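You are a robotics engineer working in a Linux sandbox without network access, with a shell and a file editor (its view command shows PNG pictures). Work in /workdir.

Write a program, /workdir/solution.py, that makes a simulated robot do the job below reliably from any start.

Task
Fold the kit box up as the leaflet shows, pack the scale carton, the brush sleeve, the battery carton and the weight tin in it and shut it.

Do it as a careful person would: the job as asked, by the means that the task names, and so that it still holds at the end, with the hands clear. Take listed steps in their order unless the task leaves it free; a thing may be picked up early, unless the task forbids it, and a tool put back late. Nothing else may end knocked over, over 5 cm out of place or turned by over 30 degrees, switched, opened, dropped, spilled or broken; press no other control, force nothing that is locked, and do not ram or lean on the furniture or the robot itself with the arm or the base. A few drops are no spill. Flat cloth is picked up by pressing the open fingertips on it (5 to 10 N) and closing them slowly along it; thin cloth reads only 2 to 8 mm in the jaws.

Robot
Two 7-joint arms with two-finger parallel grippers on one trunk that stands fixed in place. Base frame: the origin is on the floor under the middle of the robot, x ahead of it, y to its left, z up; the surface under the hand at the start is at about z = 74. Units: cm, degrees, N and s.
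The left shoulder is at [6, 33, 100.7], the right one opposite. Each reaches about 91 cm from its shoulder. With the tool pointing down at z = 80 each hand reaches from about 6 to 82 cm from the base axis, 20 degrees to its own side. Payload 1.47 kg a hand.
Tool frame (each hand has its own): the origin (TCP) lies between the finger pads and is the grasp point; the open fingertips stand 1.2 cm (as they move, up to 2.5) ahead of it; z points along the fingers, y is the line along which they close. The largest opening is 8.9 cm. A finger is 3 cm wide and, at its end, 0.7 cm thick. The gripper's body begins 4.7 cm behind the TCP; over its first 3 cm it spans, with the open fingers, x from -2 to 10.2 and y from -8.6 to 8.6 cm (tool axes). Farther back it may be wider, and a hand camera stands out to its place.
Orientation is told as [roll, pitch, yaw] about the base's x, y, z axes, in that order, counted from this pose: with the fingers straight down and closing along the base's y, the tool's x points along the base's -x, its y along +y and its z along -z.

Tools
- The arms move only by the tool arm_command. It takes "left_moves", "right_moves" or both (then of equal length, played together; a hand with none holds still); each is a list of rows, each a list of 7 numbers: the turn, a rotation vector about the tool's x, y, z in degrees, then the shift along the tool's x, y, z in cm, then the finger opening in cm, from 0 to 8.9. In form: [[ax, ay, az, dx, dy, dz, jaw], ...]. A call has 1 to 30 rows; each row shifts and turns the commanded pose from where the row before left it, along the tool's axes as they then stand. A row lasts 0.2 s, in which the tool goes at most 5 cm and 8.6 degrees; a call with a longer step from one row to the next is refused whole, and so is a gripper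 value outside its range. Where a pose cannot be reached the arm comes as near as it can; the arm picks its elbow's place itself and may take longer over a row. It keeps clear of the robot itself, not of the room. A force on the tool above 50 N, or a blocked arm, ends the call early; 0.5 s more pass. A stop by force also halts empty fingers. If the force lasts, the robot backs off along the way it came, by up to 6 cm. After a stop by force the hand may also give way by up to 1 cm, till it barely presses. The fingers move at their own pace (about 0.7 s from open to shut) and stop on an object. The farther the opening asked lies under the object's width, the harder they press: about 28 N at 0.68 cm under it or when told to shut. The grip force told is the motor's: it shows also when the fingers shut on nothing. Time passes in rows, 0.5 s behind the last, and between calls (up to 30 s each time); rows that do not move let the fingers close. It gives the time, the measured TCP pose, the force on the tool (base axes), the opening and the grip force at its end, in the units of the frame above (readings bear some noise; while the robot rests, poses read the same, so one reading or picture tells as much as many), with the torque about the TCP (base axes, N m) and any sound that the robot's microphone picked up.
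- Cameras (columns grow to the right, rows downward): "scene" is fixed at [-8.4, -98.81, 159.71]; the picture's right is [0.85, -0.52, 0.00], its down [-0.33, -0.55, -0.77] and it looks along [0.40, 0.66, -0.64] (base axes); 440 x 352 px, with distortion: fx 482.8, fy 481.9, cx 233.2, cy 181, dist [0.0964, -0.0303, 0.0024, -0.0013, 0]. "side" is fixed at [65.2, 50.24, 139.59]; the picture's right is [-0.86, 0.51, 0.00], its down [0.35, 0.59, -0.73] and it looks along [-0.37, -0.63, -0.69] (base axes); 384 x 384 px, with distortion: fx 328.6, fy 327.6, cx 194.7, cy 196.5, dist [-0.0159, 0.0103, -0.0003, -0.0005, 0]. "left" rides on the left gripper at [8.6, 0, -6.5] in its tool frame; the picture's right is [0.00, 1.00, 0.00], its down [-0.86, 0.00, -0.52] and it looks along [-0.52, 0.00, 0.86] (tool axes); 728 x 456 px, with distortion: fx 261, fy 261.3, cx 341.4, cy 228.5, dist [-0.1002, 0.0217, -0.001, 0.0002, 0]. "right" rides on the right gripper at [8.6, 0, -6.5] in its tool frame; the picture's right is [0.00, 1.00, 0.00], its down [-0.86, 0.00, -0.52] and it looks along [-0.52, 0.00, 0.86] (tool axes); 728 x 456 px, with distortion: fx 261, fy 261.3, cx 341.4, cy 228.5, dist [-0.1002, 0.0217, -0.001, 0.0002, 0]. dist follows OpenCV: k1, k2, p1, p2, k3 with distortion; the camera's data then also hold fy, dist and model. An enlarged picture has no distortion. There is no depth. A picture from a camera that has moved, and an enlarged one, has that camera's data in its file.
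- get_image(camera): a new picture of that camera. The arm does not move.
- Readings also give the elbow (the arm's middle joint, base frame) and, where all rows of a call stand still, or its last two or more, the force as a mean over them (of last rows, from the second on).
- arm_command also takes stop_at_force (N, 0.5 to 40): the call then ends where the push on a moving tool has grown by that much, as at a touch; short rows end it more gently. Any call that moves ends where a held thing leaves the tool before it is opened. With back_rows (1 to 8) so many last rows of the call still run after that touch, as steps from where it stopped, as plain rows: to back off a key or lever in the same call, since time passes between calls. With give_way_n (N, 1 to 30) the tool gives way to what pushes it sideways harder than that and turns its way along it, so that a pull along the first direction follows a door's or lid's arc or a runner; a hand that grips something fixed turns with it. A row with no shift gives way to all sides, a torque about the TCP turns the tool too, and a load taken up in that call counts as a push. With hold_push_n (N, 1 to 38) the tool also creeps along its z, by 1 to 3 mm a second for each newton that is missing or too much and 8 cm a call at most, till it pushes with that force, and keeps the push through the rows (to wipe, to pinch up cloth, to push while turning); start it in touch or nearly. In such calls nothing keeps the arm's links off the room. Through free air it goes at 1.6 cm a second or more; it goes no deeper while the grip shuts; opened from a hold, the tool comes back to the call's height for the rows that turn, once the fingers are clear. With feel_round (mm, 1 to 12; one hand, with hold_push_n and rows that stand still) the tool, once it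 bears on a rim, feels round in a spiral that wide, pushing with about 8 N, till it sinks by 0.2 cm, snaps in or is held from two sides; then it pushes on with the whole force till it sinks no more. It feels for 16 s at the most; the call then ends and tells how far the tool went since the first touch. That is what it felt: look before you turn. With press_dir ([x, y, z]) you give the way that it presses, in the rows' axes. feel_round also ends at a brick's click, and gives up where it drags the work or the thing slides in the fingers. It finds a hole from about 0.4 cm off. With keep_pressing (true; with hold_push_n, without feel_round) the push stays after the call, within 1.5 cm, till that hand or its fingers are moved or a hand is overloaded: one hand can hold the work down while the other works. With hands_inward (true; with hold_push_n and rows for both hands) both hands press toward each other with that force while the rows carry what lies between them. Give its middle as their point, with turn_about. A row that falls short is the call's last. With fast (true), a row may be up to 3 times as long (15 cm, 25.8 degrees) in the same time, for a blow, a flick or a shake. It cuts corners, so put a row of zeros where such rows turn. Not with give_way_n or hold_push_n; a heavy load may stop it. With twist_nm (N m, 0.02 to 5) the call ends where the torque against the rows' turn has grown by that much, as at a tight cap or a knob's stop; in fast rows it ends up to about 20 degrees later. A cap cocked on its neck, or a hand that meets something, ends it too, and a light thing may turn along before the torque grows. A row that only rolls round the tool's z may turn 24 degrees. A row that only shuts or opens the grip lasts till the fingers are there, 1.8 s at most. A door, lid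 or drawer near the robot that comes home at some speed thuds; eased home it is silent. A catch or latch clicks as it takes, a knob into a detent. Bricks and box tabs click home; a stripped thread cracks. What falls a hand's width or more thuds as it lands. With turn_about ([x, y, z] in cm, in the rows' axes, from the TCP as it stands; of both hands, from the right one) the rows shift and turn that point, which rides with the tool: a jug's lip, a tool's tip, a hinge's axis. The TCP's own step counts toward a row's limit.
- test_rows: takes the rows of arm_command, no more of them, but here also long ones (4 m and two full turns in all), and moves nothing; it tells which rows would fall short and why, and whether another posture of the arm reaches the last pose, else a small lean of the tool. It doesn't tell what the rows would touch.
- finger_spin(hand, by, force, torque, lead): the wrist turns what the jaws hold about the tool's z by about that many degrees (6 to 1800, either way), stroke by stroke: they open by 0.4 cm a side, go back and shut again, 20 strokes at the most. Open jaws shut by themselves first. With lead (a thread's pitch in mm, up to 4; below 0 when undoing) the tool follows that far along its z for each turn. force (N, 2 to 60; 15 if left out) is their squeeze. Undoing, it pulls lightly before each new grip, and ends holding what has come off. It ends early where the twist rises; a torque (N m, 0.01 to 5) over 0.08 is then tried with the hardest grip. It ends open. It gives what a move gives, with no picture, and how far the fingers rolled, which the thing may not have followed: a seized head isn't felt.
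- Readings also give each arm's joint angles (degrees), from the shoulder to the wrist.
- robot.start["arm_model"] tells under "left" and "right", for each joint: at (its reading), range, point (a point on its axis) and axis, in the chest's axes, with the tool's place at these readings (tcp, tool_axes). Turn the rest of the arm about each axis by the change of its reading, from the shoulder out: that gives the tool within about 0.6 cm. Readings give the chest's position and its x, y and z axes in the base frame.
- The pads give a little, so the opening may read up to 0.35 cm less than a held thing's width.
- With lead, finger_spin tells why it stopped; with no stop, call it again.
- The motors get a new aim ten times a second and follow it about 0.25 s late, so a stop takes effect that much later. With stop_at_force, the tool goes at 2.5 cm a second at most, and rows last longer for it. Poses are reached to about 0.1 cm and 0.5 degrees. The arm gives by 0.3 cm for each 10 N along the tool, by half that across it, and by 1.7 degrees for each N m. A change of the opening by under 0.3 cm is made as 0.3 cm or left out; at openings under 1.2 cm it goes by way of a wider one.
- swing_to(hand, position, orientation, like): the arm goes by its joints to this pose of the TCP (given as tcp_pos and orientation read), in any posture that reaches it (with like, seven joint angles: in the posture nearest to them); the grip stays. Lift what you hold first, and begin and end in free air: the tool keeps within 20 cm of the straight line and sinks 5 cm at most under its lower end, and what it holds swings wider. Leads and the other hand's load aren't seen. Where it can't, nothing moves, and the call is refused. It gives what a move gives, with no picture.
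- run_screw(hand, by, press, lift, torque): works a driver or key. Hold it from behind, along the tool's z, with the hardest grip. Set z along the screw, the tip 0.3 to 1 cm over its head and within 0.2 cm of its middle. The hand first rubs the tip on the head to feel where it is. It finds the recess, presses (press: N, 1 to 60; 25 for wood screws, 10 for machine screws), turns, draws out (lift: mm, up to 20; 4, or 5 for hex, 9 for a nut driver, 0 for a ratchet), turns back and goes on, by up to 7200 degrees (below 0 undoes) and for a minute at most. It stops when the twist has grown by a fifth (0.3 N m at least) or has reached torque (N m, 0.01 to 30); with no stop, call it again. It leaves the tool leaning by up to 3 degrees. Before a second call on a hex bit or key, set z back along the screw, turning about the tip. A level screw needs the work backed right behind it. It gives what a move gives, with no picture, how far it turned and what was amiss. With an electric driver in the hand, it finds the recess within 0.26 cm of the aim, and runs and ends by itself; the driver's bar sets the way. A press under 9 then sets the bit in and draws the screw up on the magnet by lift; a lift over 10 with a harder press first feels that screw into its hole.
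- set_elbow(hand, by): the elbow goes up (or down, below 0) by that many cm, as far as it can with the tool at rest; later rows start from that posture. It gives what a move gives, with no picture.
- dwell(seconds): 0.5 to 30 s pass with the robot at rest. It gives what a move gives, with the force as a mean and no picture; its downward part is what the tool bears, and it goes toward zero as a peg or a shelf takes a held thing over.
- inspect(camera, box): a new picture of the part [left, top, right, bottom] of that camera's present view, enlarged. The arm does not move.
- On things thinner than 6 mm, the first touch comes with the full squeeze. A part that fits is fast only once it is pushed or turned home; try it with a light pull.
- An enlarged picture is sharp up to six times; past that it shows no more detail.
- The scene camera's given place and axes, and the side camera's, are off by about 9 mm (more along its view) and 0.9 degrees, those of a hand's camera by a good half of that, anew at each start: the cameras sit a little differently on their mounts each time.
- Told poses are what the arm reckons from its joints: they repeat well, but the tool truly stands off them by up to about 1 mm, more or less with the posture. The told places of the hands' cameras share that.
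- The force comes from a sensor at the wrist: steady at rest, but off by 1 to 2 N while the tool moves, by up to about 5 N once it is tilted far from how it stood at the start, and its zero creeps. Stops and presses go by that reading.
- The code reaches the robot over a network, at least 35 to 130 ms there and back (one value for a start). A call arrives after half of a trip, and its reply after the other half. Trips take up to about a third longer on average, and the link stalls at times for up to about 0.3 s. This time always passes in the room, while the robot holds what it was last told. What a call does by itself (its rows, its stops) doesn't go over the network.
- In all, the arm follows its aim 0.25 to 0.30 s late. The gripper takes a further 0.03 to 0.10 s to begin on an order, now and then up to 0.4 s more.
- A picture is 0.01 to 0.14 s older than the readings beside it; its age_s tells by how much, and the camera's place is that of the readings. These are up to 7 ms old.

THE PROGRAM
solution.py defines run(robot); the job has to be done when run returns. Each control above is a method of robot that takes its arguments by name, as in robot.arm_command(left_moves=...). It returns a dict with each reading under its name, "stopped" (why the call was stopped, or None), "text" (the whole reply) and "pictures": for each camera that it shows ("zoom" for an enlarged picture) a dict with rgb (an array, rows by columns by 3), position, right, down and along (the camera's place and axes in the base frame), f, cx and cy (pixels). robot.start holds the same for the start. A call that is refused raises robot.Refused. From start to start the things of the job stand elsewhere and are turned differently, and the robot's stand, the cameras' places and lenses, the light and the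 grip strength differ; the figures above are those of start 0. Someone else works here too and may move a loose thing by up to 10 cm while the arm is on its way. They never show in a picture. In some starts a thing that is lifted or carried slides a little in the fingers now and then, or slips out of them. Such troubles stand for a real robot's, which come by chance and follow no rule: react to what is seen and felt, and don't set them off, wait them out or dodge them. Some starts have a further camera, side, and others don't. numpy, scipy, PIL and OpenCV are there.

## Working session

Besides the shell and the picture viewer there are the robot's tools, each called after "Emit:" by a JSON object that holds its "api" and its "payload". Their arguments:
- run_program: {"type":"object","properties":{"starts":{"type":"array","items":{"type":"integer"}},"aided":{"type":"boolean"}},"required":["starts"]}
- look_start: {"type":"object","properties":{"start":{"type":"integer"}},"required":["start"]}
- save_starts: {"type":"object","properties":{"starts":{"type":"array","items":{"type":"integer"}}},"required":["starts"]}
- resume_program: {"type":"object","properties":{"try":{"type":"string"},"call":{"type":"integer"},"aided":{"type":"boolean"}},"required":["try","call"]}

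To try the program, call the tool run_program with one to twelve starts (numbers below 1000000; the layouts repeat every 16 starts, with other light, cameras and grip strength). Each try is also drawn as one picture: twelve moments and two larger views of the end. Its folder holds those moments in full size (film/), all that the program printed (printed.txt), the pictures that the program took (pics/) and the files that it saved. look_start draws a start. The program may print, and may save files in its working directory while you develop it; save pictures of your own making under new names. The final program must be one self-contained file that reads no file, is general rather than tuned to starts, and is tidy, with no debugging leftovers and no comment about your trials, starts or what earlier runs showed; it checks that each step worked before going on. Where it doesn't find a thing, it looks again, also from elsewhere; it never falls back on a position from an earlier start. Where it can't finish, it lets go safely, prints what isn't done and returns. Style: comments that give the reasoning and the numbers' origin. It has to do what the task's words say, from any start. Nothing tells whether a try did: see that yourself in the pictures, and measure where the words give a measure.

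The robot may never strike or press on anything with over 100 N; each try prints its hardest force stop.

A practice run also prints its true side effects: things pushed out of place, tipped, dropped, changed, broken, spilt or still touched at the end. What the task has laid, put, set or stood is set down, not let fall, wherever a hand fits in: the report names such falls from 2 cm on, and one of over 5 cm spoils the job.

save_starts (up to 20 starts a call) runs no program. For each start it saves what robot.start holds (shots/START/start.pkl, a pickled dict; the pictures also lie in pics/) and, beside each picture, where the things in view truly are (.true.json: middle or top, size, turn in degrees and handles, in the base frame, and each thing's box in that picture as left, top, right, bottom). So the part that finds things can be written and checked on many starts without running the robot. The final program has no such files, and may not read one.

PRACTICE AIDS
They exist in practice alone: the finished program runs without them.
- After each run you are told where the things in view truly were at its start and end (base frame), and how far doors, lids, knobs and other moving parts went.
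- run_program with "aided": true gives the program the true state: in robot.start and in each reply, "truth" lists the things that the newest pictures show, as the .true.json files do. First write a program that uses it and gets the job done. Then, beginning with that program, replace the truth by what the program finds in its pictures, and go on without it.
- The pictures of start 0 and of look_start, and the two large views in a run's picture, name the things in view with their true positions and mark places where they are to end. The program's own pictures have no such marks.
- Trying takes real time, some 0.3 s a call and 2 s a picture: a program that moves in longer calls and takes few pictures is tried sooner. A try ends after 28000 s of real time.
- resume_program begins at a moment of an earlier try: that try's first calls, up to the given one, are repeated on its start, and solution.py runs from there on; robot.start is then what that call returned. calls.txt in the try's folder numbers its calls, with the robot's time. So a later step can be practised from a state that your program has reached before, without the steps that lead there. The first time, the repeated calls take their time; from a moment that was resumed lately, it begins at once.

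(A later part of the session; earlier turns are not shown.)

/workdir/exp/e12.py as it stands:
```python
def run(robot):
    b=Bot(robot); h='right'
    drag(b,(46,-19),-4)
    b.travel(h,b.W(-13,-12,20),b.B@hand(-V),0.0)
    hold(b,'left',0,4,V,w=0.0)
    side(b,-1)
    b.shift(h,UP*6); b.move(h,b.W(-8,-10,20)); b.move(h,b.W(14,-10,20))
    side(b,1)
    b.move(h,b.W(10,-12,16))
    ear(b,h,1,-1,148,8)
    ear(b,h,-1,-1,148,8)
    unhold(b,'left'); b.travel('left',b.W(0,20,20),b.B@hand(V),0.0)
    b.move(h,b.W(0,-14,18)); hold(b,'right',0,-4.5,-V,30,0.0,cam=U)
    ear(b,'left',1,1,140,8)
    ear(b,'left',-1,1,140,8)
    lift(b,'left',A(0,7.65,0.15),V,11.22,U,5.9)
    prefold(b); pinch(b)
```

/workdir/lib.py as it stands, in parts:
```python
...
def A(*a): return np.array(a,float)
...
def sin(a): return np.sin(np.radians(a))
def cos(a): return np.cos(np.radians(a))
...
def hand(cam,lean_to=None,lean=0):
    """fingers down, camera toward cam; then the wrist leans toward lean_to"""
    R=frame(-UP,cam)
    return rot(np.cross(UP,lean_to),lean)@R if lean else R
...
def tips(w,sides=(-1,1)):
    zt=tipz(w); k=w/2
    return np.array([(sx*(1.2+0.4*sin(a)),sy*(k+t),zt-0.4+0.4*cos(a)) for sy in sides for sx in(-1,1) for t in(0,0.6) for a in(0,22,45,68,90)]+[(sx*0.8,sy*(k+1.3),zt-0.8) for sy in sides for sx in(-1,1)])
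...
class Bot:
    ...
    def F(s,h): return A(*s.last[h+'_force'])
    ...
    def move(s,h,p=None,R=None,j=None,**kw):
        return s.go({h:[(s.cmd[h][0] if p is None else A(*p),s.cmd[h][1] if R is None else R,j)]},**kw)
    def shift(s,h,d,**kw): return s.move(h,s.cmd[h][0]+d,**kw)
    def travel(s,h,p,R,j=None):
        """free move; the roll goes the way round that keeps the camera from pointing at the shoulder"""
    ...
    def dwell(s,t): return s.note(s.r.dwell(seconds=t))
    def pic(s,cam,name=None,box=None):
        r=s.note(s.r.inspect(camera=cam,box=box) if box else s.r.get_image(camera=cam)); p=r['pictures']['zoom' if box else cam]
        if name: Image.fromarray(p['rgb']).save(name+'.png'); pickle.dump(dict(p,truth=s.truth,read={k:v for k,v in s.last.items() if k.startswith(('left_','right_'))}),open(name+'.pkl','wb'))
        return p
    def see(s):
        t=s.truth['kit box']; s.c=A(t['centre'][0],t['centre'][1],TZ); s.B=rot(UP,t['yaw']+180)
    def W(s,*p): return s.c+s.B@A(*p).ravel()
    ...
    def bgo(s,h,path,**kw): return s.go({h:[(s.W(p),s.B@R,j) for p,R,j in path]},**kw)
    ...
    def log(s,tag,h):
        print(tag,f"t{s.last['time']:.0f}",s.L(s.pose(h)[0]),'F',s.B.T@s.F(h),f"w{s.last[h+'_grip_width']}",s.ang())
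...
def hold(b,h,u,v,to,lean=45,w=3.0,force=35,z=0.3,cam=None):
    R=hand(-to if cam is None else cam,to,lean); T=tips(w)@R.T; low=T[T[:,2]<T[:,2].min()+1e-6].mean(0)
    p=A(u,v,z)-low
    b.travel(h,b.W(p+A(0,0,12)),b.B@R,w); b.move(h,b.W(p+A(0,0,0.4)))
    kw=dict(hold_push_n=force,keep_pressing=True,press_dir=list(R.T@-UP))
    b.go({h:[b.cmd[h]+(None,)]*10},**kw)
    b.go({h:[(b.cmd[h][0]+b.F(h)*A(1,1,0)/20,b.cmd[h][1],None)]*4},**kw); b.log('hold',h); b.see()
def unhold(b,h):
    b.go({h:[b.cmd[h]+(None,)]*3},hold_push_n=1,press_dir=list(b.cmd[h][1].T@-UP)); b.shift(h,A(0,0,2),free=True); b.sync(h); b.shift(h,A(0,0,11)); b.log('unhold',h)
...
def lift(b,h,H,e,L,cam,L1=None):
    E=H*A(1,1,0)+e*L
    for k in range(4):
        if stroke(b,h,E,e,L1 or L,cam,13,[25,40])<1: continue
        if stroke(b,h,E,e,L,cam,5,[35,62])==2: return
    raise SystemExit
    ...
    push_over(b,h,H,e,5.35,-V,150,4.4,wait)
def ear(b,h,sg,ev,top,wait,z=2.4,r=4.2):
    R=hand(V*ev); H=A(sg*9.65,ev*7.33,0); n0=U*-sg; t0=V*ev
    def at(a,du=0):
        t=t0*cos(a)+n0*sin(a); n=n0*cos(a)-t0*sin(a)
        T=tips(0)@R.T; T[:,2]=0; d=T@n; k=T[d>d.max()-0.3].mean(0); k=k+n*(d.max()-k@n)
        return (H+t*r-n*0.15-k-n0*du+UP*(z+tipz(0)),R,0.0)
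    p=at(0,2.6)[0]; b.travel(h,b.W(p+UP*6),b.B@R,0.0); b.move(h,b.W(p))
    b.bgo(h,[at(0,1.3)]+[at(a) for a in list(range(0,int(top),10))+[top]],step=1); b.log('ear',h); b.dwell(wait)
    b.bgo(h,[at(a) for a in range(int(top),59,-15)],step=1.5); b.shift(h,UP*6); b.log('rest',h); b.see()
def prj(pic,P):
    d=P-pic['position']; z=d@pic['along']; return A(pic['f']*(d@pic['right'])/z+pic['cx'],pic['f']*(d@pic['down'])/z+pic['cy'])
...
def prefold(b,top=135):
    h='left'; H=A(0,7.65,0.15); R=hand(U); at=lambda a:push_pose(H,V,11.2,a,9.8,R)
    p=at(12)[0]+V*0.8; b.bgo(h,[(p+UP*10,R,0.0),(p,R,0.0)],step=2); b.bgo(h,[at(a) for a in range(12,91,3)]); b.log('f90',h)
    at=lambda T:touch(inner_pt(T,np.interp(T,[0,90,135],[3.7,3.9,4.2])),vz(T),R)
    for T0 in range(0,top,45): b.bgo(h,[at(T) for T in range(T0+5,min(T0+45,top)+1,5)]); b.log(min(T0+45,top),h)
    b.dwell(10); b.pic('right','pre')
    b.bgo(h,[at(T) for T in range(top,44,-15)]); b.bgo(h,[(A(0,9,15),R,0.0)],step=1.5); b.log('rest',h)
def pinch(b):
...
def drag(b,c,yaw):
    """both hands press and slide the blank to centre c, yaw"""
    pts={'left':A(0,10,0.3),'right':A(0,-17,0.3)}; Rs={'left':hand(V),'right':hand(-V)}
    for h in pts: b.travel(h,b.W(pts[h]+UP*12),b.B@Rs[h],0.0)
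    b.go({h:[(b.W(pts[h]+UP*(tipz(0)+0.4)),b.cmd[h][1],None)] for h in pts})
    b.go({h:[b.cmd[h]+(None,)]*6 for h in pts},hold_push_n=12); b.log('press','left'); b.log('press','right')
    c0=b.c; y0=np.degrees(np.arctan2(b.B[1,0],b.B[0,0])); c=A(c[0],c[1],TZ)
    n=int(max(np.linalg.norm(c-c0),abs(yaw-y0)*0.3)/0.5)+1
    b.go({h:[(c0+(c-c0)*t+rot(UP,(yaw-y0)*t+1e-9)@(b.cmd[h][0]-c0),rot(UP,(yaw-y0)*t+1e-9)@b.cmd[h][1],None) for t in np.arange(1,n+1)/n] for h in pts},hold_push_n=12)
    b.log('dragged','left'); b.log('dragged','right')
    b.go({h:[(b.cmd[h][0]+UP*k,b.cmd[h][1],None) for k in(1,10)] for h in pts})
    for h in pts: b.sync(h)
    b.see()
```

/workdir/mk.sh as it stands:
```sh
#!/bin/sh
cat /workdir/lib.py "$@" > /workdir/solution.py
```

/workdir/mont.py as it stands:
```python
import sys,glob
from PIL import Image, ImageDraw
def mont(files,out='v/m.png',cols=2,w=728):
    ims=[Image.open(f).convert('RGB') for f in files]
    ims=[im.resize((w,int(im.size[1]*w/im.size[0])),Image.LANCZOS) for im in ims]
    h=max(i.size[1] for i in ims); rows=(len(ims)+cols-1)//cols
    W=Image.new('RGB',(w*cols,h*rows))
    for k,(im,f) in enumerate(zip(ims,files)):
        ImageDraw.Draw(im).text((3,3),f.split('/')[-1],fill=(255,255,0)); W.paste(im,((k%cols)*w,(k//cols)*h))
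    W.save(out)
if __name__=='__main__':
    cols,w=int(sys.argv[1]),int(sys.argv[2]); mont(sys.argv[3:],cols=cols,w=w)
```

Emit:
{"api": "run_program", "payload": {"starts": [7], "aided": true}}

```text
start 7: the program ran to its end; ended at 12 s after 4 calls; force stops 0; side effects: none; picture: runs/039_start7/film.png
truly, at the start (base frame, cm): kit box middle [46.5, -15.5, 74.1], turned -179.0 degrees; scale carton middle [54.6, 13.2, 75.9], turned -90.0 degrees; kit box inside top [46.5, -15.7, 74.3], turned -179.0 degrees; brush sleeve middle [46.6, 13.2, 75.7], turned -90.0 degrees; battery carton middle [40.6, 14.1, 75.7], turned -90.0 degrees; weight tin middle [34.1, 12.1, 75.8], turned -90.0 degrees; kit box right side middle [34.2, -15.7, 74.1], turned to 0.0 degrees (shut 90.0, open 0.0); kit box back wall middle [46.7, -25.9, 74.1], turned to -0.0 degrees (shut 90.0, open 0.0); kit box front wall middle [46.4, -5.2, 74.1], turned to -0.0 degrees (shut 90.0, open 0.0); kit box right back ear middle [34.4, -26.0, 74.1], turned to 0.0 degrees (shut 90.0, open 0.0); kit box right front ear middle [34.1, -5.5, 74.1], turned to -0.0 degrees (shut 90.0, open 0.0); kit box wall top middle [46.3, -2.2, 74.1], turned to -0.0 degrees (shut 90.0, open 0.0); kit box left side middle [58.9, -15.4, 74.1], turned to 0.0 degrees (shut 90.0, open 0.0); kit box inner wall middle [46.3, 0.7, 74.1], turned to -0.0 degrees (shut 90.0, open 0.0); kit box left back ear middle [59.0, -25.6, 74.1], turned to 0.0 degrees (shut 90.0, open 0.0); kit box lid middle [46.8, -35.7, 74.1], turned to 0.0 degrees (shut 90.0, open 0.0)
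truly, at the end (base frame, cm): kit box middle [46.5, -15.5, 74.1], turned -179.0 degrees; scale carton middle [54.6, 13.2, 75.9], turned -90.0 degrees; kit box inside top [46.5, -15.7, 74.3], turned -179.0 degrees; brush sleeve middle [46.6, 13.2, 75.7], turned -90.0 degrees; battery carton middle [40.6, 14.1, 75.7], turned -90.0 degrees; weight tin middle [34.1, 12.1, 75.8], turned -90.0 degrees; kit box front wall middle [46.4, -5.2, 74.1], turned to -0.0 degrees (shut 90.0, open 0.0); kit box wall top middle [46.3, -2.2, 74.1], turned to -0.0 degrees (shut 90.0, open 0.0); kit box inner wall middle [46.3, 0.7, 74.1], turned to -0.0 degrees (shut 90.0, open 0.0); kit box right front ear middle [34.1, -5.5, 74.1], turned to -0.0 degrees (shut 90.0, open 0.0); kit box left front ear middle [58.7, -5.1, 74.1], turned to -0.0 degrees (shut 90.0, open 0.0); kit box right side middle [34.2, -15.7, 74.1], turned to 0.0 degrees (shut 90.0, open 0.0); kit box left side middle [58.9, -15.4, 74.1], turned to 0.0 degrees (shut 90.0, open 0.0); goods board middle [44.6, 13.2, 74.4], turned -90.0 degrees; kit box back wall middle [46.7, -25.9, 74.1], turned to -0.0 degrees (shut 90.0, open 0.0); kit box right back ear middle [34.4, -26.0, 74.1], turned to 0.0 degrees (shut 90.0, open 0.0)
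truly, parts that move: kit box right side turns from 90 (shut) to 0 (open) degrees: 0 at the start, 0 to 0 on the way, 0 at the end; kit box back wall turns from 90 (shut) to 0 (open) degrees: -0 at the start, -0 to -0 on the way, -0 at the end; kit box front wall turns from 90 (shut) to 0 (open) degrees: -0 at the start, -0 to -0 on the way, -0 at the end; kit box right back ear turns from 90 (shut) to 0 (open) degrees: 0 at the start, 0 to 0 on the way, 0 at the end; kit box right front ear turns from 90 (shut) to 0 (open) degrees: -0 at the start, -0 to -0 on the way, -0 at the end; kit box wall top turns from 90 (shut) to 0 (open) degrees: -0 at the start, -0 to -0 on the way, -0 at the end; kit box left side turns from 90 (shut) to 0 (open) degrees: 0 at the start, 0 to 0 on the way, 0 at the end; kit box inner wall turns from 90 (shut) to 0 (open) degrees: -0 at the start, -0 to -0 on the way, -0 at the end
SHORT ['right hand out of reach, approached as far as the arm can: row 1 (row 1: the arm would meet the other arm; short by 0.6 cm and 7.0 degrees)']
short t12 [-3.53 -1.48 27.38] F [0.  0.1 0.1] w0.0 box [46.5, -15.5, 74.1] -179 t0 |
```

```bash
cd /workdir && sed -i "s/pts={'left':A(0,10,0.3),'right':A(0,-17,0.3)}/pts={'right':A(0,-17,0.3),'left':A(0,10,0.3)}/" lib.py && ./mk.sh exp/e12.py
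```

```text
(no output)
```

Emit:
{"api": "run_program", "payload": {"starts": [7], "aided": true}}

```text
start 7: the program ran to its end; ended at 180 s after 71 calls; force stops 1, the hardest at 68 N; side effects: kit is still touched; kit left side is still touched; picture: runs/040_start7/film.png
truly, at the start (base frame, cm): kit box middle [46.5, -15.5, 74.1], turned -179.0 degrees; scale carton middle [54.6, 13.2, 75.9], turned -90.0 degrees; kit box inside top [46.5, -15.7, 74.3], turned -179.0 degrees; brush sleeve middle [46.6, 13.2, 75.7], turned -90.0 degrees; battery carton middle [40.6, 14.1, 75.7], turned -90.0 degrees; weight tin middle [34.1, 12.1, 75.8], turned -90.0 degrees; kit box right side middle [34.2, -15.7, 74.1], turned to 0.0 degrees (shut 90.0, open 0.0); kit box back wall middle [46.7, -25.9, 74.1], turned to -0.0 degrees (shut 90.0, open 0.0); kit box front wall middle [46.4, -5.2, 74.1], turned to -0.0 degrees (shut 90.0, open 0.0); kit box right back ear middle [34.4, -26.0, 74.1], turned to 0.0 degrees (shut 90.0, open 0.0); kit box right front ear middle [34.1, -5.5, 74.1], turned to -0.0 degrees (shut 90.0, open 0.0); kit box wall top middle [46.3, -2.2, 74.1], turned to -0.0 degrees (shut 90.0, open 0.0); kit box left side middle [58.9, -15.4, 74.1], turned to 0.0 degrees (shut 90.0, open 0.0); kit box inner wall middle [46.3, 0.7, 74.1], turned to -0.0 degrees (shut 90.0, open 0.0); kit box left back ear middle [59.0, -25.6, 74.1], turned to 0.0 degrees (shut 90.0, open 0.0); kit box lid middle [46.8, -35.7, 74.1], turned to 0.0 degrees (shut 90.0, open 0.0)
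truly, at the end (base frame, cm): kit box middle [45.9, -18.4, 74.1], turned 174.0 degrees; scale carton middle [54.6, 13.2, 75.9], turned -90.0 degrees; kit box inside top [45.9, -18.6, 74.3], turned 174.0 degrees; brush sleeve middle [46.6, 13.2, 75.7], turned -90.0 degrees; battery carton middle [40.6, 14.1, 75.7], turned -90.0 degrees; weight tin middle [34.1, 12.1, 75.8], turned -90.0 degrees; kit box left back ear middle [52.7, -29.4, 76.1], turned to -0.5 degrees (shut 90.0, open 0.0); kit box front wall middle [46.9, -8.1, 74.2], turned to 0.4 degrees (shut 90.0, open 0.0); kit box left side middle [53.7, -19.2, 76.1], turned to 131.7 degrees (shut 90.0, open 0.0); kit box wall top middle [47.2, -5.2, 74.2], turned to 0.1 degrees (shut 90.0, open 0.0); kit box left front ear middle [54.8, -9.0, 76.1], turned to -0.5 degrees (shut 90.0, open 0.0); kit box back wall middle [44.9, -28.7, 74.1], turned to -0.0 degrees (shut 90.0, open 0.0); kit box right side middle [36.1, -17.4, 76.8], turned to 86.0 degrees (shut 90.0, open 0.0); kit box right front ear middle [36.6, -7.2, 76.8], turned to -10.9 degrees (shut 90.0, open 0.0); kit box inner wall middle [47.5, -2.2, 74.2], turned to -0.0 degrees (shut 90.0, open 0.0); kit box left lid wing middle [55.0, -39.9, 74.2], turned to 0.2 degrees (shut 90.0, open 0.0)
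truly, parts that move: kit box right side turns from 90 (shut) to 0 (open) degrees: 0 at the start, 0 to 144.9 on the way, 86 at the end; kit box back wall turns from 90 (shut) to 0 (open) degrees: -0 at the start, -0 to -0 on the way, -0 at the end; kit box front wall turns from 90 (shut) to 0 (open) degrees: -0 at the start, -0 to 0.4 on the way, 0.4 at the end; kit box right back ear turns from 90 (shut) to 0 (open) degrees: 0 at the start, -24.2 to 0 on the way, -10.9 at the end; kit box right front ear turns from 90 (shut) to 0 (open) degrees: -0 at the start, -24.2 to -0 on the way, -10.9 at the end; kit box wall top turns from 90 (shut) to 0 (open) degrees: -0 at the start, -0 to 0.1 on the way, 0.1 at the end; kit box left side turns from 90 (shut) to 0 (open) degrees: 0 at the start, 0 to 140.3 on the way, 131.7 at the end; kit box inner wall turns from 90 (shut) to 0 (open) degrees: -0 at the start, -0 to -0 on the way, -0 at the end
press t22 [0.04 9.93 2.65] F [-4.13  3.97 11.8 ] w0.0 box [46.6, -15.5, 74.2] -179 t0 | 
press t22 [ -0.02 -16.96   2.67] F [-4.31 -0.42 10.8 ] w0.0 box [46.6, -15.5, 74.2] -179 t0 | 
dragged t24 [0.62 6.58 2.64] F [-0.22  4.8  10.9 ] w0.0 box [46.5, -18.5, 74.2] 177 t0 | 
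dragged t24 [ -1.56 -20.08   2.69] F [ 2.2   5.46 12.9 ] w0.0 box [46.5, -18.5, 74.2] 177 t0 | 
hold t41 [-0.06  4.43  2.99] F [-0.45  0.88 33.8 ] w0.0 box [46.4, -18.8, 74.1] 177 t0 | 
stroke 13 25 11.8 None t54 [-12.21  -3.19   4.54] F [-12.52   0.04   0.9 ] w4.24 box [46.7, -18.8, 74.1] 178 t0 | rs=21
stroke 13 40 11.8 None t57 [-11.42  -3.2    5.87] F [-10.99  -2.48   4.  ] w4.24 box [46.7, -18.8, 74.1] 178 t0 | rs=37
stroke 5 35 4.5 None t71 [-11.95  -3.04   5.4 ] F [-3.63  0.67 -1.5 ] w4.04 box [46.8, -18.8, 74.1] 178 t0 | rs=40
stroke 5 62 4.5 None t76 [-10.21  -3.03   7.09] F [-3.6  -0.03 -0.8 ] w4.04 box [46.8, -18.8, 74.1] 178 t0 | rs=65
150 t86 [-6.9  -2.99  5.06] F [-11.11   0.21   7.8 ] w0.0 box [46.8, -18.8, 74.1] 178 t0 | rbe=-16 rfe=-16 rs=143
rest t103 [-12.67  -3.05  11.52] F [-0.71  0.38  0.2 ] w0.0 box [46.8, -18.8, 74.1] 178 t0 | rbe=-11 rfe=-11 rs=86
stroke 13 25 7.8 None t121 [12.27 -3.08  4.7 ] F [11.17 -1.81  1.1 ] w4.24 box [46.6, -18.8, 74.1] 178 t0 | ls=24 rbe=-11 rfe=-11 rs=86
stroke 13 40 7.8 None t124 [11.37 -3.11  6.05] F [ 9.55 -1.27  4.1 ] w4.2 box [46.6, -18.8, 74.1] 178 t0 | ls=42 rbe=-11 rfe=-11 rs=86
stroke 5 35 3.1 None t139 [11.8  -3.    5.17] F [ 3.5   0.02 -0.9 ] w4.08 box [46.6, -18.8, 74.1] 178 t0 | ls=40 rbe=-11 rfe=-11 rs=86
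stroke 5 62 3.1 None t143 [ 9.88 -3.04  6.79] F [ 2.08  0.47 -1.8 ] w4.04 box [46.6, -18.8, 74.1] 178 t0 | ls=67 rbe=-11 rfe=-11 rs=86
150 t154 [ 6.97 -2.99  5.37] F [ 6.92 -0.36  3.7 ] w0.0 box [46.6, -18.8, 74.1] 178 t0 | lbe=-8 lfe=-8 ls=139 rbe=-11 rfe=-11 rs=86
rest t171 [12.59 -2.99 11.55] F [-0.41  0.29  0.1 ] w0.0 box [46.5, -18.8, 74.1] 178 t0 | ls=83 rbe=-11 rfe=-11 rs=86
STOP stopped in row 21 (left hand): the force on the tool passed its limit at 68 N (the readings are from after the stop); the commanded pose is now the measured one
stop t180 [ 6.34 -7.42  5.85] F [ 0.23 -0.79  1.6 ] w0.0 box [45.9, -18.4, 74.1] 174 t0 | ls=132 rbe=-11 rfe=-11 rs=86
```

```bash
cd /workdir
python - <<'E'
s=open('lib.py').read()
a=s.index("def ear(b"); b=s.index("def prj(")
s=s[:a]+'''def ear(b,h,sg,ev,top,wait,z=0.65,r=4.3):
    H=A(sg*9.65,ev*7.33,0); n0=U*-sg; t0=V*ev
    def at(a,du=0):
        t=t0*cos(a)+n0*sin(a); n=n0*cos(a)-t0*sin(a); R=hand(V*ev,-n,10)
        T=tips(0)@R.T; low=T[:,2].min(); T[:,2]=0; d=T@n; k=np.exp((d-d.max())/0.15); k=k@T/k.sum(); k=k+n*(d.max()-k@n)
        return (H+t*r-n*0.15-k-n0*du+UP*(z-low),R,0.0)
    p,R,_=at(0,2.4); b.travel(h,b.W(p+UP*8),b.B@R,0.0); b.bgo(h,[(p,R,0.0)],stop_at_force=8)
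    for path in ([at(0,1.3)]+[at(a) for a in range(0,41,10)],[at(a) for a in range(50,91,10)],[at(a) for a in list(range(100,int(top),10))+[top]]):
        r_=b.bgo(h,path,step=1,stop_at_force=15); b.log(f'ear {r_["stopped"]}',h)
        if r_['stopped']: raise SystemExit
    b.dwell(wait)
    b.bgo(h,[at(a) for a in range(int(top),59,-15)],step=1.5); b.shift(h,UP*8); b.log('rest',h); b.see()
'''+s[b:]
open('lib.py','w').write(s)
E
cat > exp/e13.py <<'E'
def run(robot):
    b=Bot(robot); h='right'; b.jaw={'left':0.0,'right':0.0}
    ear(b,h,1,-1,148,8)
    ear(b,h,-1,-1,148,8)
    unhold(b,'left'); b.travel('left',b.W(0,20,20),b.B@hand(V),0.0)
    b.move(h,b.W(0,-14,18)); hold(b,'right',0,-4.5,-V,30,0.0,cam=U)
    ear(b,'left',1,1,140,8)
    ear(b,'left',-1,1,140,8)
    lift(b,'left',A(0,7.65,0.15),V,11.22,U,5.9)
    prefold(b); pinch(b)
E
./mk.sh exp/e13.py; tail -7 runs/040_start7/calls.txt
```

```text
65 169.6 s arm_command
66 170.6 s arm_command
67 171.9 s arm_command
68 173.0 s arm_command
69 173.8 s arm_command
70 174.9 s arm_command
71 179.6 s arm_command
```

Emit:
{"api": "resume_program", "payload": {"try": "040_start7", "call": 67, "aided": true}}

```text
start 7: the program ran to its end; ended at 397 s after 89 calls; force stops 0; side effects: kit is still touched; picture: runs/041_start7/film.png
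truly, at the start (base frame, cm): kit box middle [46.5, -15.5, 74.1], turned -179.0 degrees; scale carton middle [54.6, 13.2, 75.9], turned -90.0 degrees; kit box inside top [46.5, -15.7, 74.3], turned -179.0 degrees; brush sleeve middle [46.6, 13.2, 75.7], turned -90.0 degrees; battery carton middle [40.6, 14.1, 75.7], turned -90.0 degrees; weight tin middle [34.1, 12.1, 75.8], turned -90.0 degrees; kit box right side middle [34.2, -15.7, 74.1], turned to 0.0 degrees (shut 90.0, open 0.0); kit box back wall middle [46.7, -25.9, 74.1], turned to -0.0 degrees (shut 90.0, open 0.0); kit box front wall middle [46.4, -5.2, 74.1], turned to -0.0 degrees (shut 90.0, open 0.0); kit box right back ear middle [34.4, -26.0, 74.1], turned to 0.0 degrees (shut 90.0, open 0.0); kit box right front ear middle [34.1, -5.5, 74.1], turned to -0.0 degrees (shut 90.0, open 0.0); kit box wall top middle [46.3, -2.2, 74.1], turned to -0.0 degrees (shut 90.0, open 0.0); kit box left side middle [58.9, -15.4, 74.1], turned to 0.0 degrees (shut 90.0, open 0.0); kit box inner wall middle [46.3, 0.7, 74.1], turned to -0.0 degrees (shut 90.0, open 0.0); kit box left back ear middle [59.0, -25.6, 74.1], turned to 0.0 degrees (shut 90.0, open 0.0); kit box lid middle [46.8, -35.7, 74.1], turned to 0.0 degrees (shut 90.0, open 0.0)
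truly, at the end (base frame, cm): kit box middle [46.5, -18.6, 74.1], turned 178.0 degrees; scale carton middle [54.6, 13.2, 75.9], turned -90.0 degrees; kit box inside top [46.5, -18.8, 74.3], turned 178.0 degrees; brush sleeve middle [46.6, 13.2, 75.7], turned -90.0 degrees; battery carton middle [40.6, 14.1, 75.7], turned -90.0 degrees; weight tin middle [34.1, 12.1, 75.8], turned -90.0 degrees; kit box back wall middle [46.0, -28.9, 74.2], turned to 0.1 degrees (shut 90.0, open 0.0); kit box inner wall middle [46.8, -9.9, 80.3], turned to 69.4 degrees (shut 90.0, open 0.0); kit box left back ear middle [53.2, -26.4, 77.1], turned to 86.2 degrees (shut 90.0, open 0.0); kit box right back ear middle [39.3, -25.9, 77.0], turned to 85.6 degrees (shut 90.0, open 0.0); kit box wall top middle [46.9, -7.7, 78.7], turned to 28.7 degrees (shut 90.0, open 0.0); kit box front wall middle [46.8, -9.3, 76.3], turned to 52.5 degrees (shut 90.0, open 0.0); kit box left side middle [56.4, -19.0, 76.8], turned to 84.0 degrees (shut 90.0, open 0.0); kit box right side middle [36.7, -18.2, 76.8], turned to 86.8 degrees (shut 90.0, open 0.0); kit box right front ear middle [39.9, -10.8, 77.0], turned to 84.9 degrees (shut 90.0, open 0.0); kit box left front ear middle [53.8, -11.2, 77.1], turned to 82.8 degrees (shut 90.0, open 0.0)
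truly, parts that move: kit box right side turns from 90 (shut) to 0 (open) degrees: 0 at the start, 0 to 144.9 on the way, 86.8 at the end; kit box back wall turns from 90 (shut) to 0 (open) degrees: -0 at the start, -0 to 0.1 on the way, 0.1 at the end; kit box front wall turns from 90 (shut) to 0 (open) degrees: -0 at the start, -0 to 93.4 on the way, 52.5 at the end; kit box right back ear turns from 90 (shut) to 0 (open) degrees: 0 at the start, -24.2 to 144.9 on the way, 85.6 at the end; kit box right front ear turns from 90 (shut) to 0 (open) degrees: -0 at the start, -24.2 to 138.4 on the way, 84.9 at the end; kit box wall top turns from 90 (shut) to 0 (open) degrees: -0 at the start, -0 to 57.5 on the way, 28.7 at the end; kit box left side turns from 90 (shut) to 0 (open) degrees: 0 at the start, 0 to 140.3 on the way, 84 at the end; kit box inner wall turns from 90 (shut) to 0 (open) degrees: -0 at the start, -0 to 121.6 on the way, 69.4 at the end
.7 None t339 [ 0.03 10.15 12.3 ] F [ 0.15  1.41 -1.  ] w4.0 box [46.4, -18.5, 74.1] 178 t0 | fw=54 iw=9 lbe=86 lfe=82 ls=81 rbe=86 rfe=82 rs=83 wt=17
f90 t351 [ 0.01  9.07 11.61] F [-1.05  1.46  0.4 ] w0.0 box [46.4, -18.5, 74.1] 178 t0 | fw=81 iw=7 lbe=86 lfe=87 ls=80 rbe=86 rfe=88 rs=82 wt=14
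45 t354 [ 0.06  5.54 11.12] F [-0.14  3.9   0.5 ] w0.0 box [46.4, -18.5, 74.1] 178 t0 | fw=93 iw=14 lbe=86 lfe=106 ls=80 rbe=86 rfe=108 rs=81 wt=25
90 t356 [0.15 3.16 8.92] F [-0.88  5.07  7.9 ] w0.0 box [46.4, -18.5, 74.1] 178 t0 | fw=93 iw=27 lbe=86 lfe=110 ls=81 rbe=86 rfe=117 rs=81 wt=51
135 t358 [0.32 2.62 7.94] F [-8.33 12.32 41.  ] w0.0 box [46.4, -18.5, 74.1] 178 t0 | fw=93 iw=61 lbe=86 lfe=107 ls=82 rbe=86 rfe=111 rs=82 wt=33
rest t373 [-0.01  9.   14.94] F [-0.3  -0.11 -0.5 ] w0.0 box [46.4, -18.6, 74.1] 178 t0 | fw=52 iw=48 lbe=86 lfe=83 ls=84 rbe=86 rfe=85 rs=87 wt=25
in t376 [-0.01  8.07  6.27] F [ 0.56  1.12 -0.2 ] w8.88 box [46.4, -18.6, 74.1] 178 t0 | fw=52 iw=48 lbe=86 lfe=83 ls=84 rbe=86 rfe=85 rs=87 wt=25
up t379 [-0.06  5.08  7.04] F [ 0.37  3.82 -0.7 ] w8.88 box [46.4, -18.6, 74.1] 178 t0 | fw=86 iw=48 lbe=86 lfe=89 ls=82 rbe=86 rfe=89 rs=86 wt=25
90 t383 [-0.04  6.67  6.37] F [-0.47  1.98  1.6 ] w5.36 box [46.5, -18.6, 74.1] 178 t0 | fw=87 iw=62 lbe=86 lfe=89 ls=82 rbe=86 rfe=89 rs=85 wt=33
120 t385 [0.01 6.47 5.73] F [-0.62  0.68  4.7 ] w4.28 box [46.5, -18.6, 74.1] 178 t0 | fw=89 iw=83 lbe=86 lfe=90 ls=82 rbe=86 rfe=89 rs=85 wt=35
150 t388 [0.02 6.57 5.38] F [-0.54 -1.62  4.5 ] w3.0 box [46.5, -18.6, 74.1] 178 t0 | fw=89 iw=106 lbe=86 lfe=89 ls=84 rbe=86 rfe=90 rs=85 wt=35
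165 t390 [0.01 6.71 5.25] F [ 0.3  -2.99  2.  ] w2.24 box [46.5, -18.6, 74.1] 178 t0 | fw=89 iw=112 lbe=86 lfe=90 ls=86 rbe=86 rfe=90 rs=86 wt=42
175 t391 [0.02 6.85 5.22] F [ 1.52 -3.55  1.9 ] w1.76 box [46.5, -18.6, 74.1] 178 t0 | fw=90 iw=115 lbe=86 lfe=90 ls=87 rbe=86 rfe=90 rs=87 wt=47
180 t392 [0.01 7.07 5.14] F [ 0.58 -2.28  2.  ] w1.27 box [46.5, -18.6, 74.1] 178 t0 | fw=90 iw=121 lbe=86 lfe=90 ls=87 rbe=86 rfe=90 rs=87 wt=51
shut t394 [-0.    7.22  5.03] F [ 1.13 -0.76  1.2 ] w0.92 box [46.5, -18.6, 74.1] 178 t0 | fw=90 iw=122 lbe=86 lfe=90 ls=88 rbe=86 rfe=90 rs=88 wt=57
open t396 [-0.08  7.19  4.97] F [-1.34 -1.75  0.5 ] w4.08 box [46.5, -18.6, 74.1] 178 t0 | fw=88 iw=106 lbe=86 lfe=89 ls=88 rbe=86 rfe=89 rs=88 wt=44
off t397 [-0.01  7.31 12.95] F [-0.4  -0.11 -0.6 ] w4.04 box [46.5, -18.6, 74.1] 178 t0 | fw=52 iw=69 lbe=86 lfe=83 ls=84 rbe=86 rfe=85 rs=87 wt=29
```

```bash
cd /workdir
head -32 runs/041_start7/printed.txt | cut -c1-200 | sed 's/box \[.*| //' ; tail -32 runs/041_start7/calls.txt | tr '\n' ';' | sed 's/ s arm_command//g'; R=runs/041_start7; python mont.py 2 640 $R/pre.png $R/p90.png $R/p120.png $R/shut.png
```

```text
ear None t181 [  7.9  -12.33   3.32] F [ 0.23 -0.99  0.4 ] w0.0 lbe=41 ls=86 rfe=-11 rs=86
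ear None t183 [ 5.28 -9.37  3.28] F [-0.24 -1.81  0.4 ] w0.0 lbe=90 ls=85 rfe=-11 rs=86
ear None t186 [ 6.07 -5.22  3.24] F [-0.79 -0.43  0.8 ] w0.0 lbe=146 ls=80 rfe=-11 rs=86
rest t197 [  5.92 -10.71  11.24] F [-0.57 -0.82 -0.2 ] w0.0 lbe=86 ls=80 rfe=-11 rs=86
ear None t207 [ -7.91 -12.36   3.28] F [-0.85 -1.43  0.9 ] w0.0 lbe=86 ls=80 rbe=41 rfe=-11 rs=87
ear None t209 [-5.34 -9.32  3.28] F [-0.35 -1.41  0.9 ] w0.0 lbe=86 ls=80 rbe=90 rfe=-11 rs=86
ear None t212 [-6.01 -5.23  3.25] F [-0.05 -1.3  -0.1 ] w0.0 lbe=86 ls=80 rbe=145 rfe=-11 rs=84
rest t223 [ -6.05 -10.76  11.29] F [-0.56 -1.02  0.2 ] w0.0 lbe=86 ls=80 rbe=86 rfe=-11 rs=84
unhold t227 [-0.63  5.24 15.63] F [0.75 1.43 0.  ] w0.0 lbe=86 ls=80 rbe=86 rfe=-11 rs=84
hold t246 [-0.02 -5.24  2.42] F [-1.19 -0.34 34.4 ] w0.0 lbe=86 ls=80 rbe=86 rfe=-11 rs=84
ear None t257 [ 8.14 12.36  3.31] F [ 0.89  0.33 -0.6 ] w0.0 lbe=86 lfe=38 ls=86 rbe=86 rfe=-11 rs=84
ear None t260 [5.44 9.4  3.32] F [-0.12  0.7  -0.1 ] w0.0 lbe=86 lfe=90 ls=85 rbe=86 rfe=-11 rs=84
ear None t262 [5.88 5.72 3.42] F [-0.63  0.78  0.5 ] w0.0 lbe=86 lfe=140 ls=81 rbe=86 rfe=-11 rs=84
rest t274 [ 6.53 11.22 11.36] F [-0.01  0.3  -0.5 ] w0.0 lbe=86 lfe=82 ls=81 rbe=86 rfe=-11 rs=84
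ear None t283 [-8.09 12.44  3.26] F [-0.75  1.37 -0.3 ] w0.0 lbe=86 lfe=82 ls=81 rbe=86 rfe=40 rs=88
ear None t286 [-5.39  9.45  3.27] F [ 0.45  1.32 -0.2 ] w0.0 lbe=86 lfe=82 ls=81 rbe=86 rfe=90 rs=86
ear None t288 [-5.81  5.84  3.23] F [ 0.28  0.51 -0.6 ] w0.0 lbe=86 lfe=82 ls=81 rbe=86 rfe=138 rs=84
rest t300 [-6.57 11.24 11.21] F [ 0.09  0.3  -0.3 ] w0.0 lbe=86 lfe=82 ls=81 rbe=86 rfe=82 rs=83
stroke 13 25 10.9 None t314 [ 0.07 16.26  4.7 ] F [-0.84 12.48  1.6 ] w4.24 iw=10 lbe=86 lfe=82 ls=81 rbe=86 rfe=82 rs=83 wt=11
stroke 13 40 10.9 None t317 [ 0.09 15.43  6.07] F [-0.78 10.78  3.5 ] w4.2 iw=16 lbe=86 lfe=82 ls=81 rbe=86 rfe=82 rs=83 wt=24
stroke 5 35 2.7 None t332 [ 0.06 14.38  8.83] F [ 0.51  2.62 -0.9 ] w4.04 fw=24 iw=10 lbe=86 lfe=82 ls=81 rbe=86 rfe=82 rs=83 wt=19
stroke 5 62 2.7 None t339 [ 0.03 10.15 12.3 ] F [ 0.15  1.41 -1.  ] w4.0 fw=54 iw=9 lbe=86 lfe=82 ls=81 rbe=86 rfe=82 rs=83 wt=17
f90 t351 [ 0.01  9.07 11.61] F [-1.05  1.46  0.4 ] w0.0 fw=81 iw=7 lbe=86 lfe=87 ls=80 rbe=86 rfe=88 rs=82 wt=14
45 t354 [ 0.06  5.54 11.12] F [-0.14  3.9   0.5 ] w0.0 fw=93 iw=14 lbe=86 lfe=106 ls=80 rbe=86 rfe=108 rs=81 wt=25
90 t356 [0.15 3.16 8.92] F [-0.88  5.07  7.9 ] w0.0 fw=93 iw=27 lbe=86 lfe=110 ls=81 rbe=86 rfe=117 rs=81 wt=51
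135 t358 [0.32 2.62 7.94] F [-8.33 12.32 41.  ] w0.0 fw=93 iw=61 lbe=86 lfe=107 ls=82 rbe=86 rfe=111 rs=82 wt=33
rest t373 [-0.01  9.   14.94] F [-0.3  -0.11 -0.5 ] w0.0 fw=52 iw=48 lbe=86 lfe=83 ls=84 rbe=86 rfe=85 rs=87 wt=25
in t376 [-0.01  8.07  6.27] F [ 0.56  1.12 -0.2 ] w8.88 fw=52 iw=48 lbe=86 lfe=83 ls=84 rbe=86 rfe=85 rs=87 wt=25
up t379 [-0.06  5.08  7.04] F [ 0.37  3.82 -0.7 ] w8.88 fw=86 iw=48 lbe=86 lfe=89 ls=82 rbe=86 rfe=89 rs=86 wt=25
90 t383 [-0.04  6.67  6.37] F [-0.47  1.98  1.6 ] w5.36 fw=87 iw=62 lbe=86 lfe=89 ls=82 rbe=86 rfe=89 rs=85 wt=33
120 t385 [0.01 6.47 5.73] F [-0.62  0.68  4.7 ] w4.28 fw=89 iw=83 lbe=86 lfe=90 ls=82 rbe=86 rfe=89 rs=85 wt=35
150 t388 [0.02 6.57 5.38] F [-0.54 -1.62  4.5 ] w3.0 fw=89 iw=106 lbe=86 lfe=89 ls=84 rbe=86 rfe=90 rs=85 wt=35
125 320.8;126 321.9;127 323.3;128 325.8;129 332.5;130 339.1;131 342.0;132 342.9;133 345.0;134 351.0;135 353.5;136 356.0;137 358.5;138 369.1 s dwell;139 369.2 s get_image;140 371.5;141 372.9;142 376.4;143 379.0;144 379.1 s get_image;145 383.2;146 383.3 s get_image;147 385.3;148 385.4 s get_image;149 388.1;150 389.9;151 391.0;152 392.3;153 393.9;154 394.0 s get_image;155 395.5;156 396.7;
```

View /workdir/v/m.png

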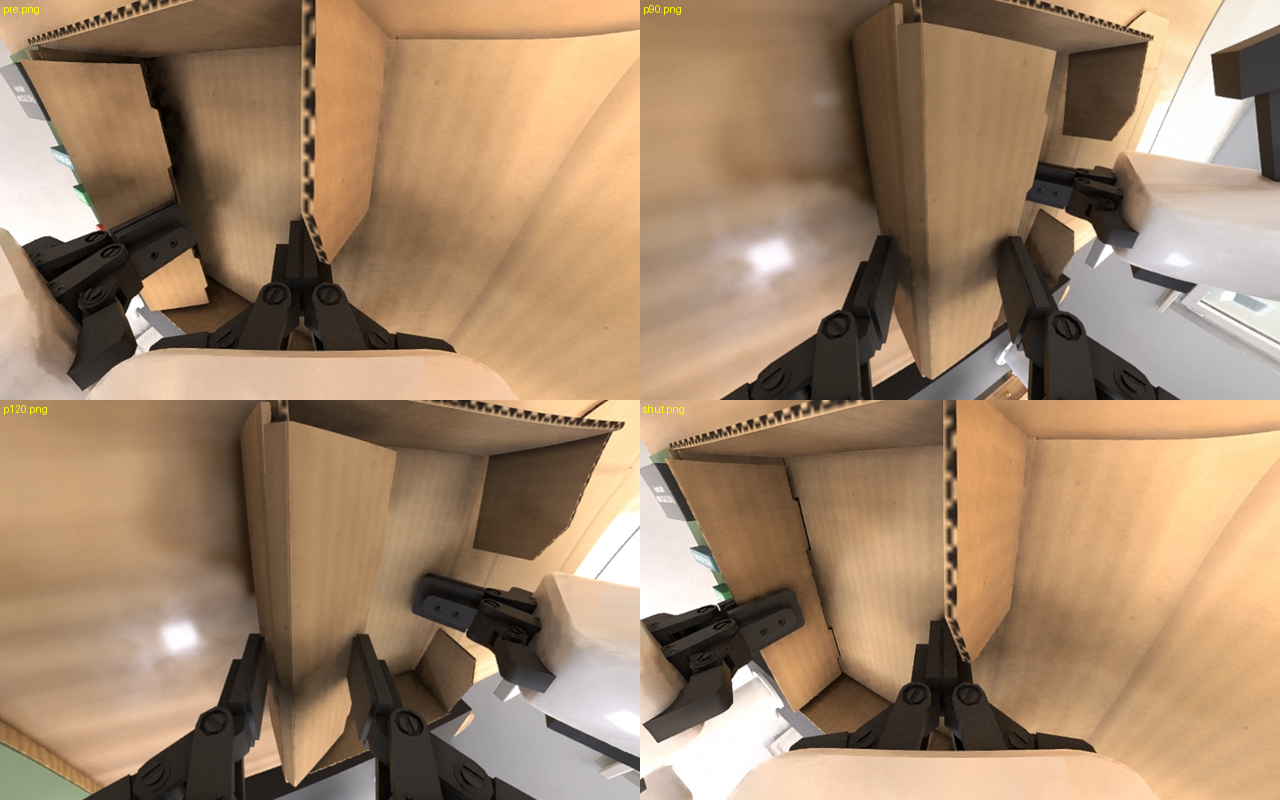

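```bash
cd /workdir && cat > exp/e13.py <<'E'
def run(robot):
    b=Bot(robot); h='left'; b.jaw={'left':1.1,'right':0.0}
    b.move(h,j=0.3); b.log('shut',h)
    for k in range(6):
        r=b.shift(h,-UP*0.3,step=0.1,stop_at_force=25); b.log(f'down {r["stopped"]}',h)
        if b.F(h)[2]>35: break
    b.pic('right','down')
    b.move(h,j=4.0); b.log('open',h); b.shift(h,UP*8); b.log('off',h); b.pic('right','off')
E
./mk.sh exp/e13.py
```

```text
(no output)
```

Emit:
{"api": "resume_program", "payload": {"try": "041_start7", "call": 152, "aided": true}}

```text
start 7: the program ran to its end; ended at 405 s after 11 calls; force stops 0; side effects: kit is still touched; picture: runs/042_start7/film.png
truly, at the start (base frame, cm): kit box middle [46.5, -15.5, 74.1], turned -179.0 degrees; scale carton middle [54.6, 13.2, 75.9], turned -90.0 degrees; kit box inside top [46.5, -15.7, 74.3], turned -179.0 degrees; brush sleeve middle [46.6, 13.2, 75.7], turned -90.0 degrees; battery carton middle [40.6, 14.1, 75.7], turned -90.0 degrees; weight tin middle [34.1, 12.1, 75.8], turned -90.0 degrees; kit box right side middle [34.2, -15.7, 74.1], turned to 0.0 degrees (shut 90.0, open 0.0); kit box back wall middle [46.7, -25.9, 74.1], turned to -0.0 degrees (shut 90.0, open 0.0); kit box front wall middle [46.4, -5.2, 74.1], turned to -0.0 degrees (shut 90.0, open 0.0); kit box right back ear middle [34.4, -26.0, 74.1], turned to 0.0 degrees (shut 90.0, open 0.0); kit box right front ear middle [34.1, -5.5, 74.1], turned to -0.0 degrees (shut 90.0, open 0.0); kit box wall top middle [46.3, -2.2, 74.1], turned to -0.0 degrees (shut 90.0, open 0.0); kit box left side middle [58.9, -15.4, 74.1], turned to 0.0 degrees (shut 90.0, open 0.0); kit box inner wall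 middle [46.3, 0.7, 74.1], turned to -0.0 degrees (shut 90.0, open 0.0); kit box left back ear middle [59.0, -25.6, 74.1], turned to 0.0 degrees (shut 90.0, open 0.0); kit box lid middle [46.8, -35.7, 74.1], turned to 0.0 degrees (shut 90.0, open 0.0)
truly, at the end (base frame, cm): kit box middle [46.5, -18.6, 74.1], turned 178.0 degrees; scale carton middle [54.6, 13.2, 75.9], turned -90.0 degrees; kit box inside top [46.5, -18.8, 74.3], turned 178.0 degrees; brush sleeve middle [46.6, 13.2, 75.7], turned -90.0 degrees; battery carton middle [40.6, 14.1, 75.7], turned -90.0 degrees; weight tin middle [34.1, 12.1, 75.8], turned -90.0 degrees; kit box back wall middle [46.1, -28.9, 74.2], turned to 0.1 degrees (shut 90.0, open 0.0); kit box inner wall middle [46.8, -10.1, 80.1], turned to 70.2 degrees (shut 90.0, open 0.0); kit box left back ear middle [53.2, -26.4, 77.1], turned to 86.2 degrees (shut 90.0, open 0.0); kit box right back ear middle [39.3, -25.9, 77.0], turned to 85.6 degrees (shut 90.0, open 0.0); kit box wall top middle [46.9, -7.7, 78.7], turned to 34.0 degrees (shut 90.0, open 0.0); kit box front wall middle [46.9, -9.4, 76.3], turned to 52.5 degrees (shut 90.0, open 0.0); kit box right front ear middle [39.9, -10.8, 77.0], turned to 84.9 degrees (shut 90.0, open 0.0); kit box left front ear middle [53.8, -11.2, 77.1], turned to 82.8 degrees (shut 90.0, open 0.0); kit box left side middle [56.4, -19.0, 76.8], turned to 84.0 degrees (shut 90.0, open 0.0); kit box right side middle [36.7, -18.2, 76.8], turned to 86.8 degrees (shut 90.0, open 0.0)
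truly, parts that move: kit box right side turns from 90 (shut) to 0 (open) degrees: 0 at the start, 0 to 88.1 on the way, 86.8 at the end; kit box back wall turns from 90 (shut) to 0 (open) degrees: -0 at the start, -0 to 0.1 on the way, 0.1 at the end; kit box front wall turns from 90 (shut) to 0 (open) degrees: -0 at the start, -0 to 93.4 on the way, 52.5 at the end; kit box right back ear turns from 90 (shut) to 0 (open) degrees: 0 at the start, -10.8 to 144.9 on the way, 85.6 at the end; kit box right front ear turns from 90 (shut) to 0 (open) degrees: -0 at the start, -10.9 to 138.4 on the way, 84.9 at the end; kit box wall top turns from 90 (shut) to 0 (open) degrees: -0 at the start, -0 to 60.6 on the way, 34 at the end; kit box left side turns from 90 (shut) to 0 (open) degrees: 0 at the start, 0 to 87.9 on the way, 84 at the end; kit box inner wall turns from 90 (shut) to 0 (open) degrees: -0 at the start, -0 to 121.6 on the way, 70.2 at the end
shut t394 [-0.1   7.31  5.03] F [ 1.13 -0.76  1.2 ] w0.92 box [46.5, -18.6, 74.1] 178 t0 | fw=90 iw=122 lbe=86 lfe=90 ls=88 rbe=86 rfe=90 rs=88 wt=57
down None t395 [-0.1   7.32  5.01] F [-0.65  1.48  6.3 ] w0.92 box [46.5, -18.6, 74.1] 178 t0 | fw=90 iw=120 lbe=86 lfe=90 ls=88 rbe=86 rfe=90 rs=88 wt=59
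down None t396 [-0.1   7.32  5.01] F [-3.03  3.7  11.5 ] w0.92 box [46.5, -18.6, 74.1] 178 t0 | fw=90 iw=120 lbe=86 lfe=90 ls=88 rbe=86 rfe=90 rs=88 wt=60
down None t398 [-0.1   7.31  5.  ] F [-5.21  6.02 16.7 ] w0.92 box [46.5, -18.6, 74.1] 178 t0 | fw=90 iw=120 lbe=86 lfe=90 ls=88 rbe=86 rfe=90 rs=88 wt=60
down None t399 [-0.07  7.34  4.86] F [-5.23  6.42 17.8 ] w0.92 box [46.5, -18.6, 74.1] 178 t0 | fw=90 iw=119 lbe=86 lfe=90 ls=88 rbe=86 rfe=90 rs=88 wt=60
down None t400 [0.   7.31 4.58] F [-3.9   5.77 18.2 ] w0.92 box [46.5, -18.6, 74.1] 178 t0 | fw=90 iw=119 lbe=86 lfe=90 ls=88 rbe=86 rfe=90 rs=88 wt=60
down None t402 [0.05 7.32 4.33] F [-2.82  6.31 18.5 ] w0.92 box [46.5, -18.6, 74.1] 178 t0 | fw=90 iw=119 lbe=86 lfe=90 ls=88 rbe=86 rfe=90 rs=88 wt=61
open t404 [0.01 7.27 4.35] F [-1.64 -1.76  0.8 ] w4.08 box [46.5, -18.6, 74.1] 178 t0 | fw=88 iw=105 lbe=86 lfe=89 ls=88 rbe=86 rfe=90 rs=88 wt=49
off t405 [-0.14  7.31 11.17] F [-0.4  -0.11 -0.5 ] w4.04 box [46.5, -18.6, 74.1] 178 t0 | fw=52 iw=70 lbe=86 lfe=83 ls=84 rbe=86 rfe=85 rs=87 wt=34
```

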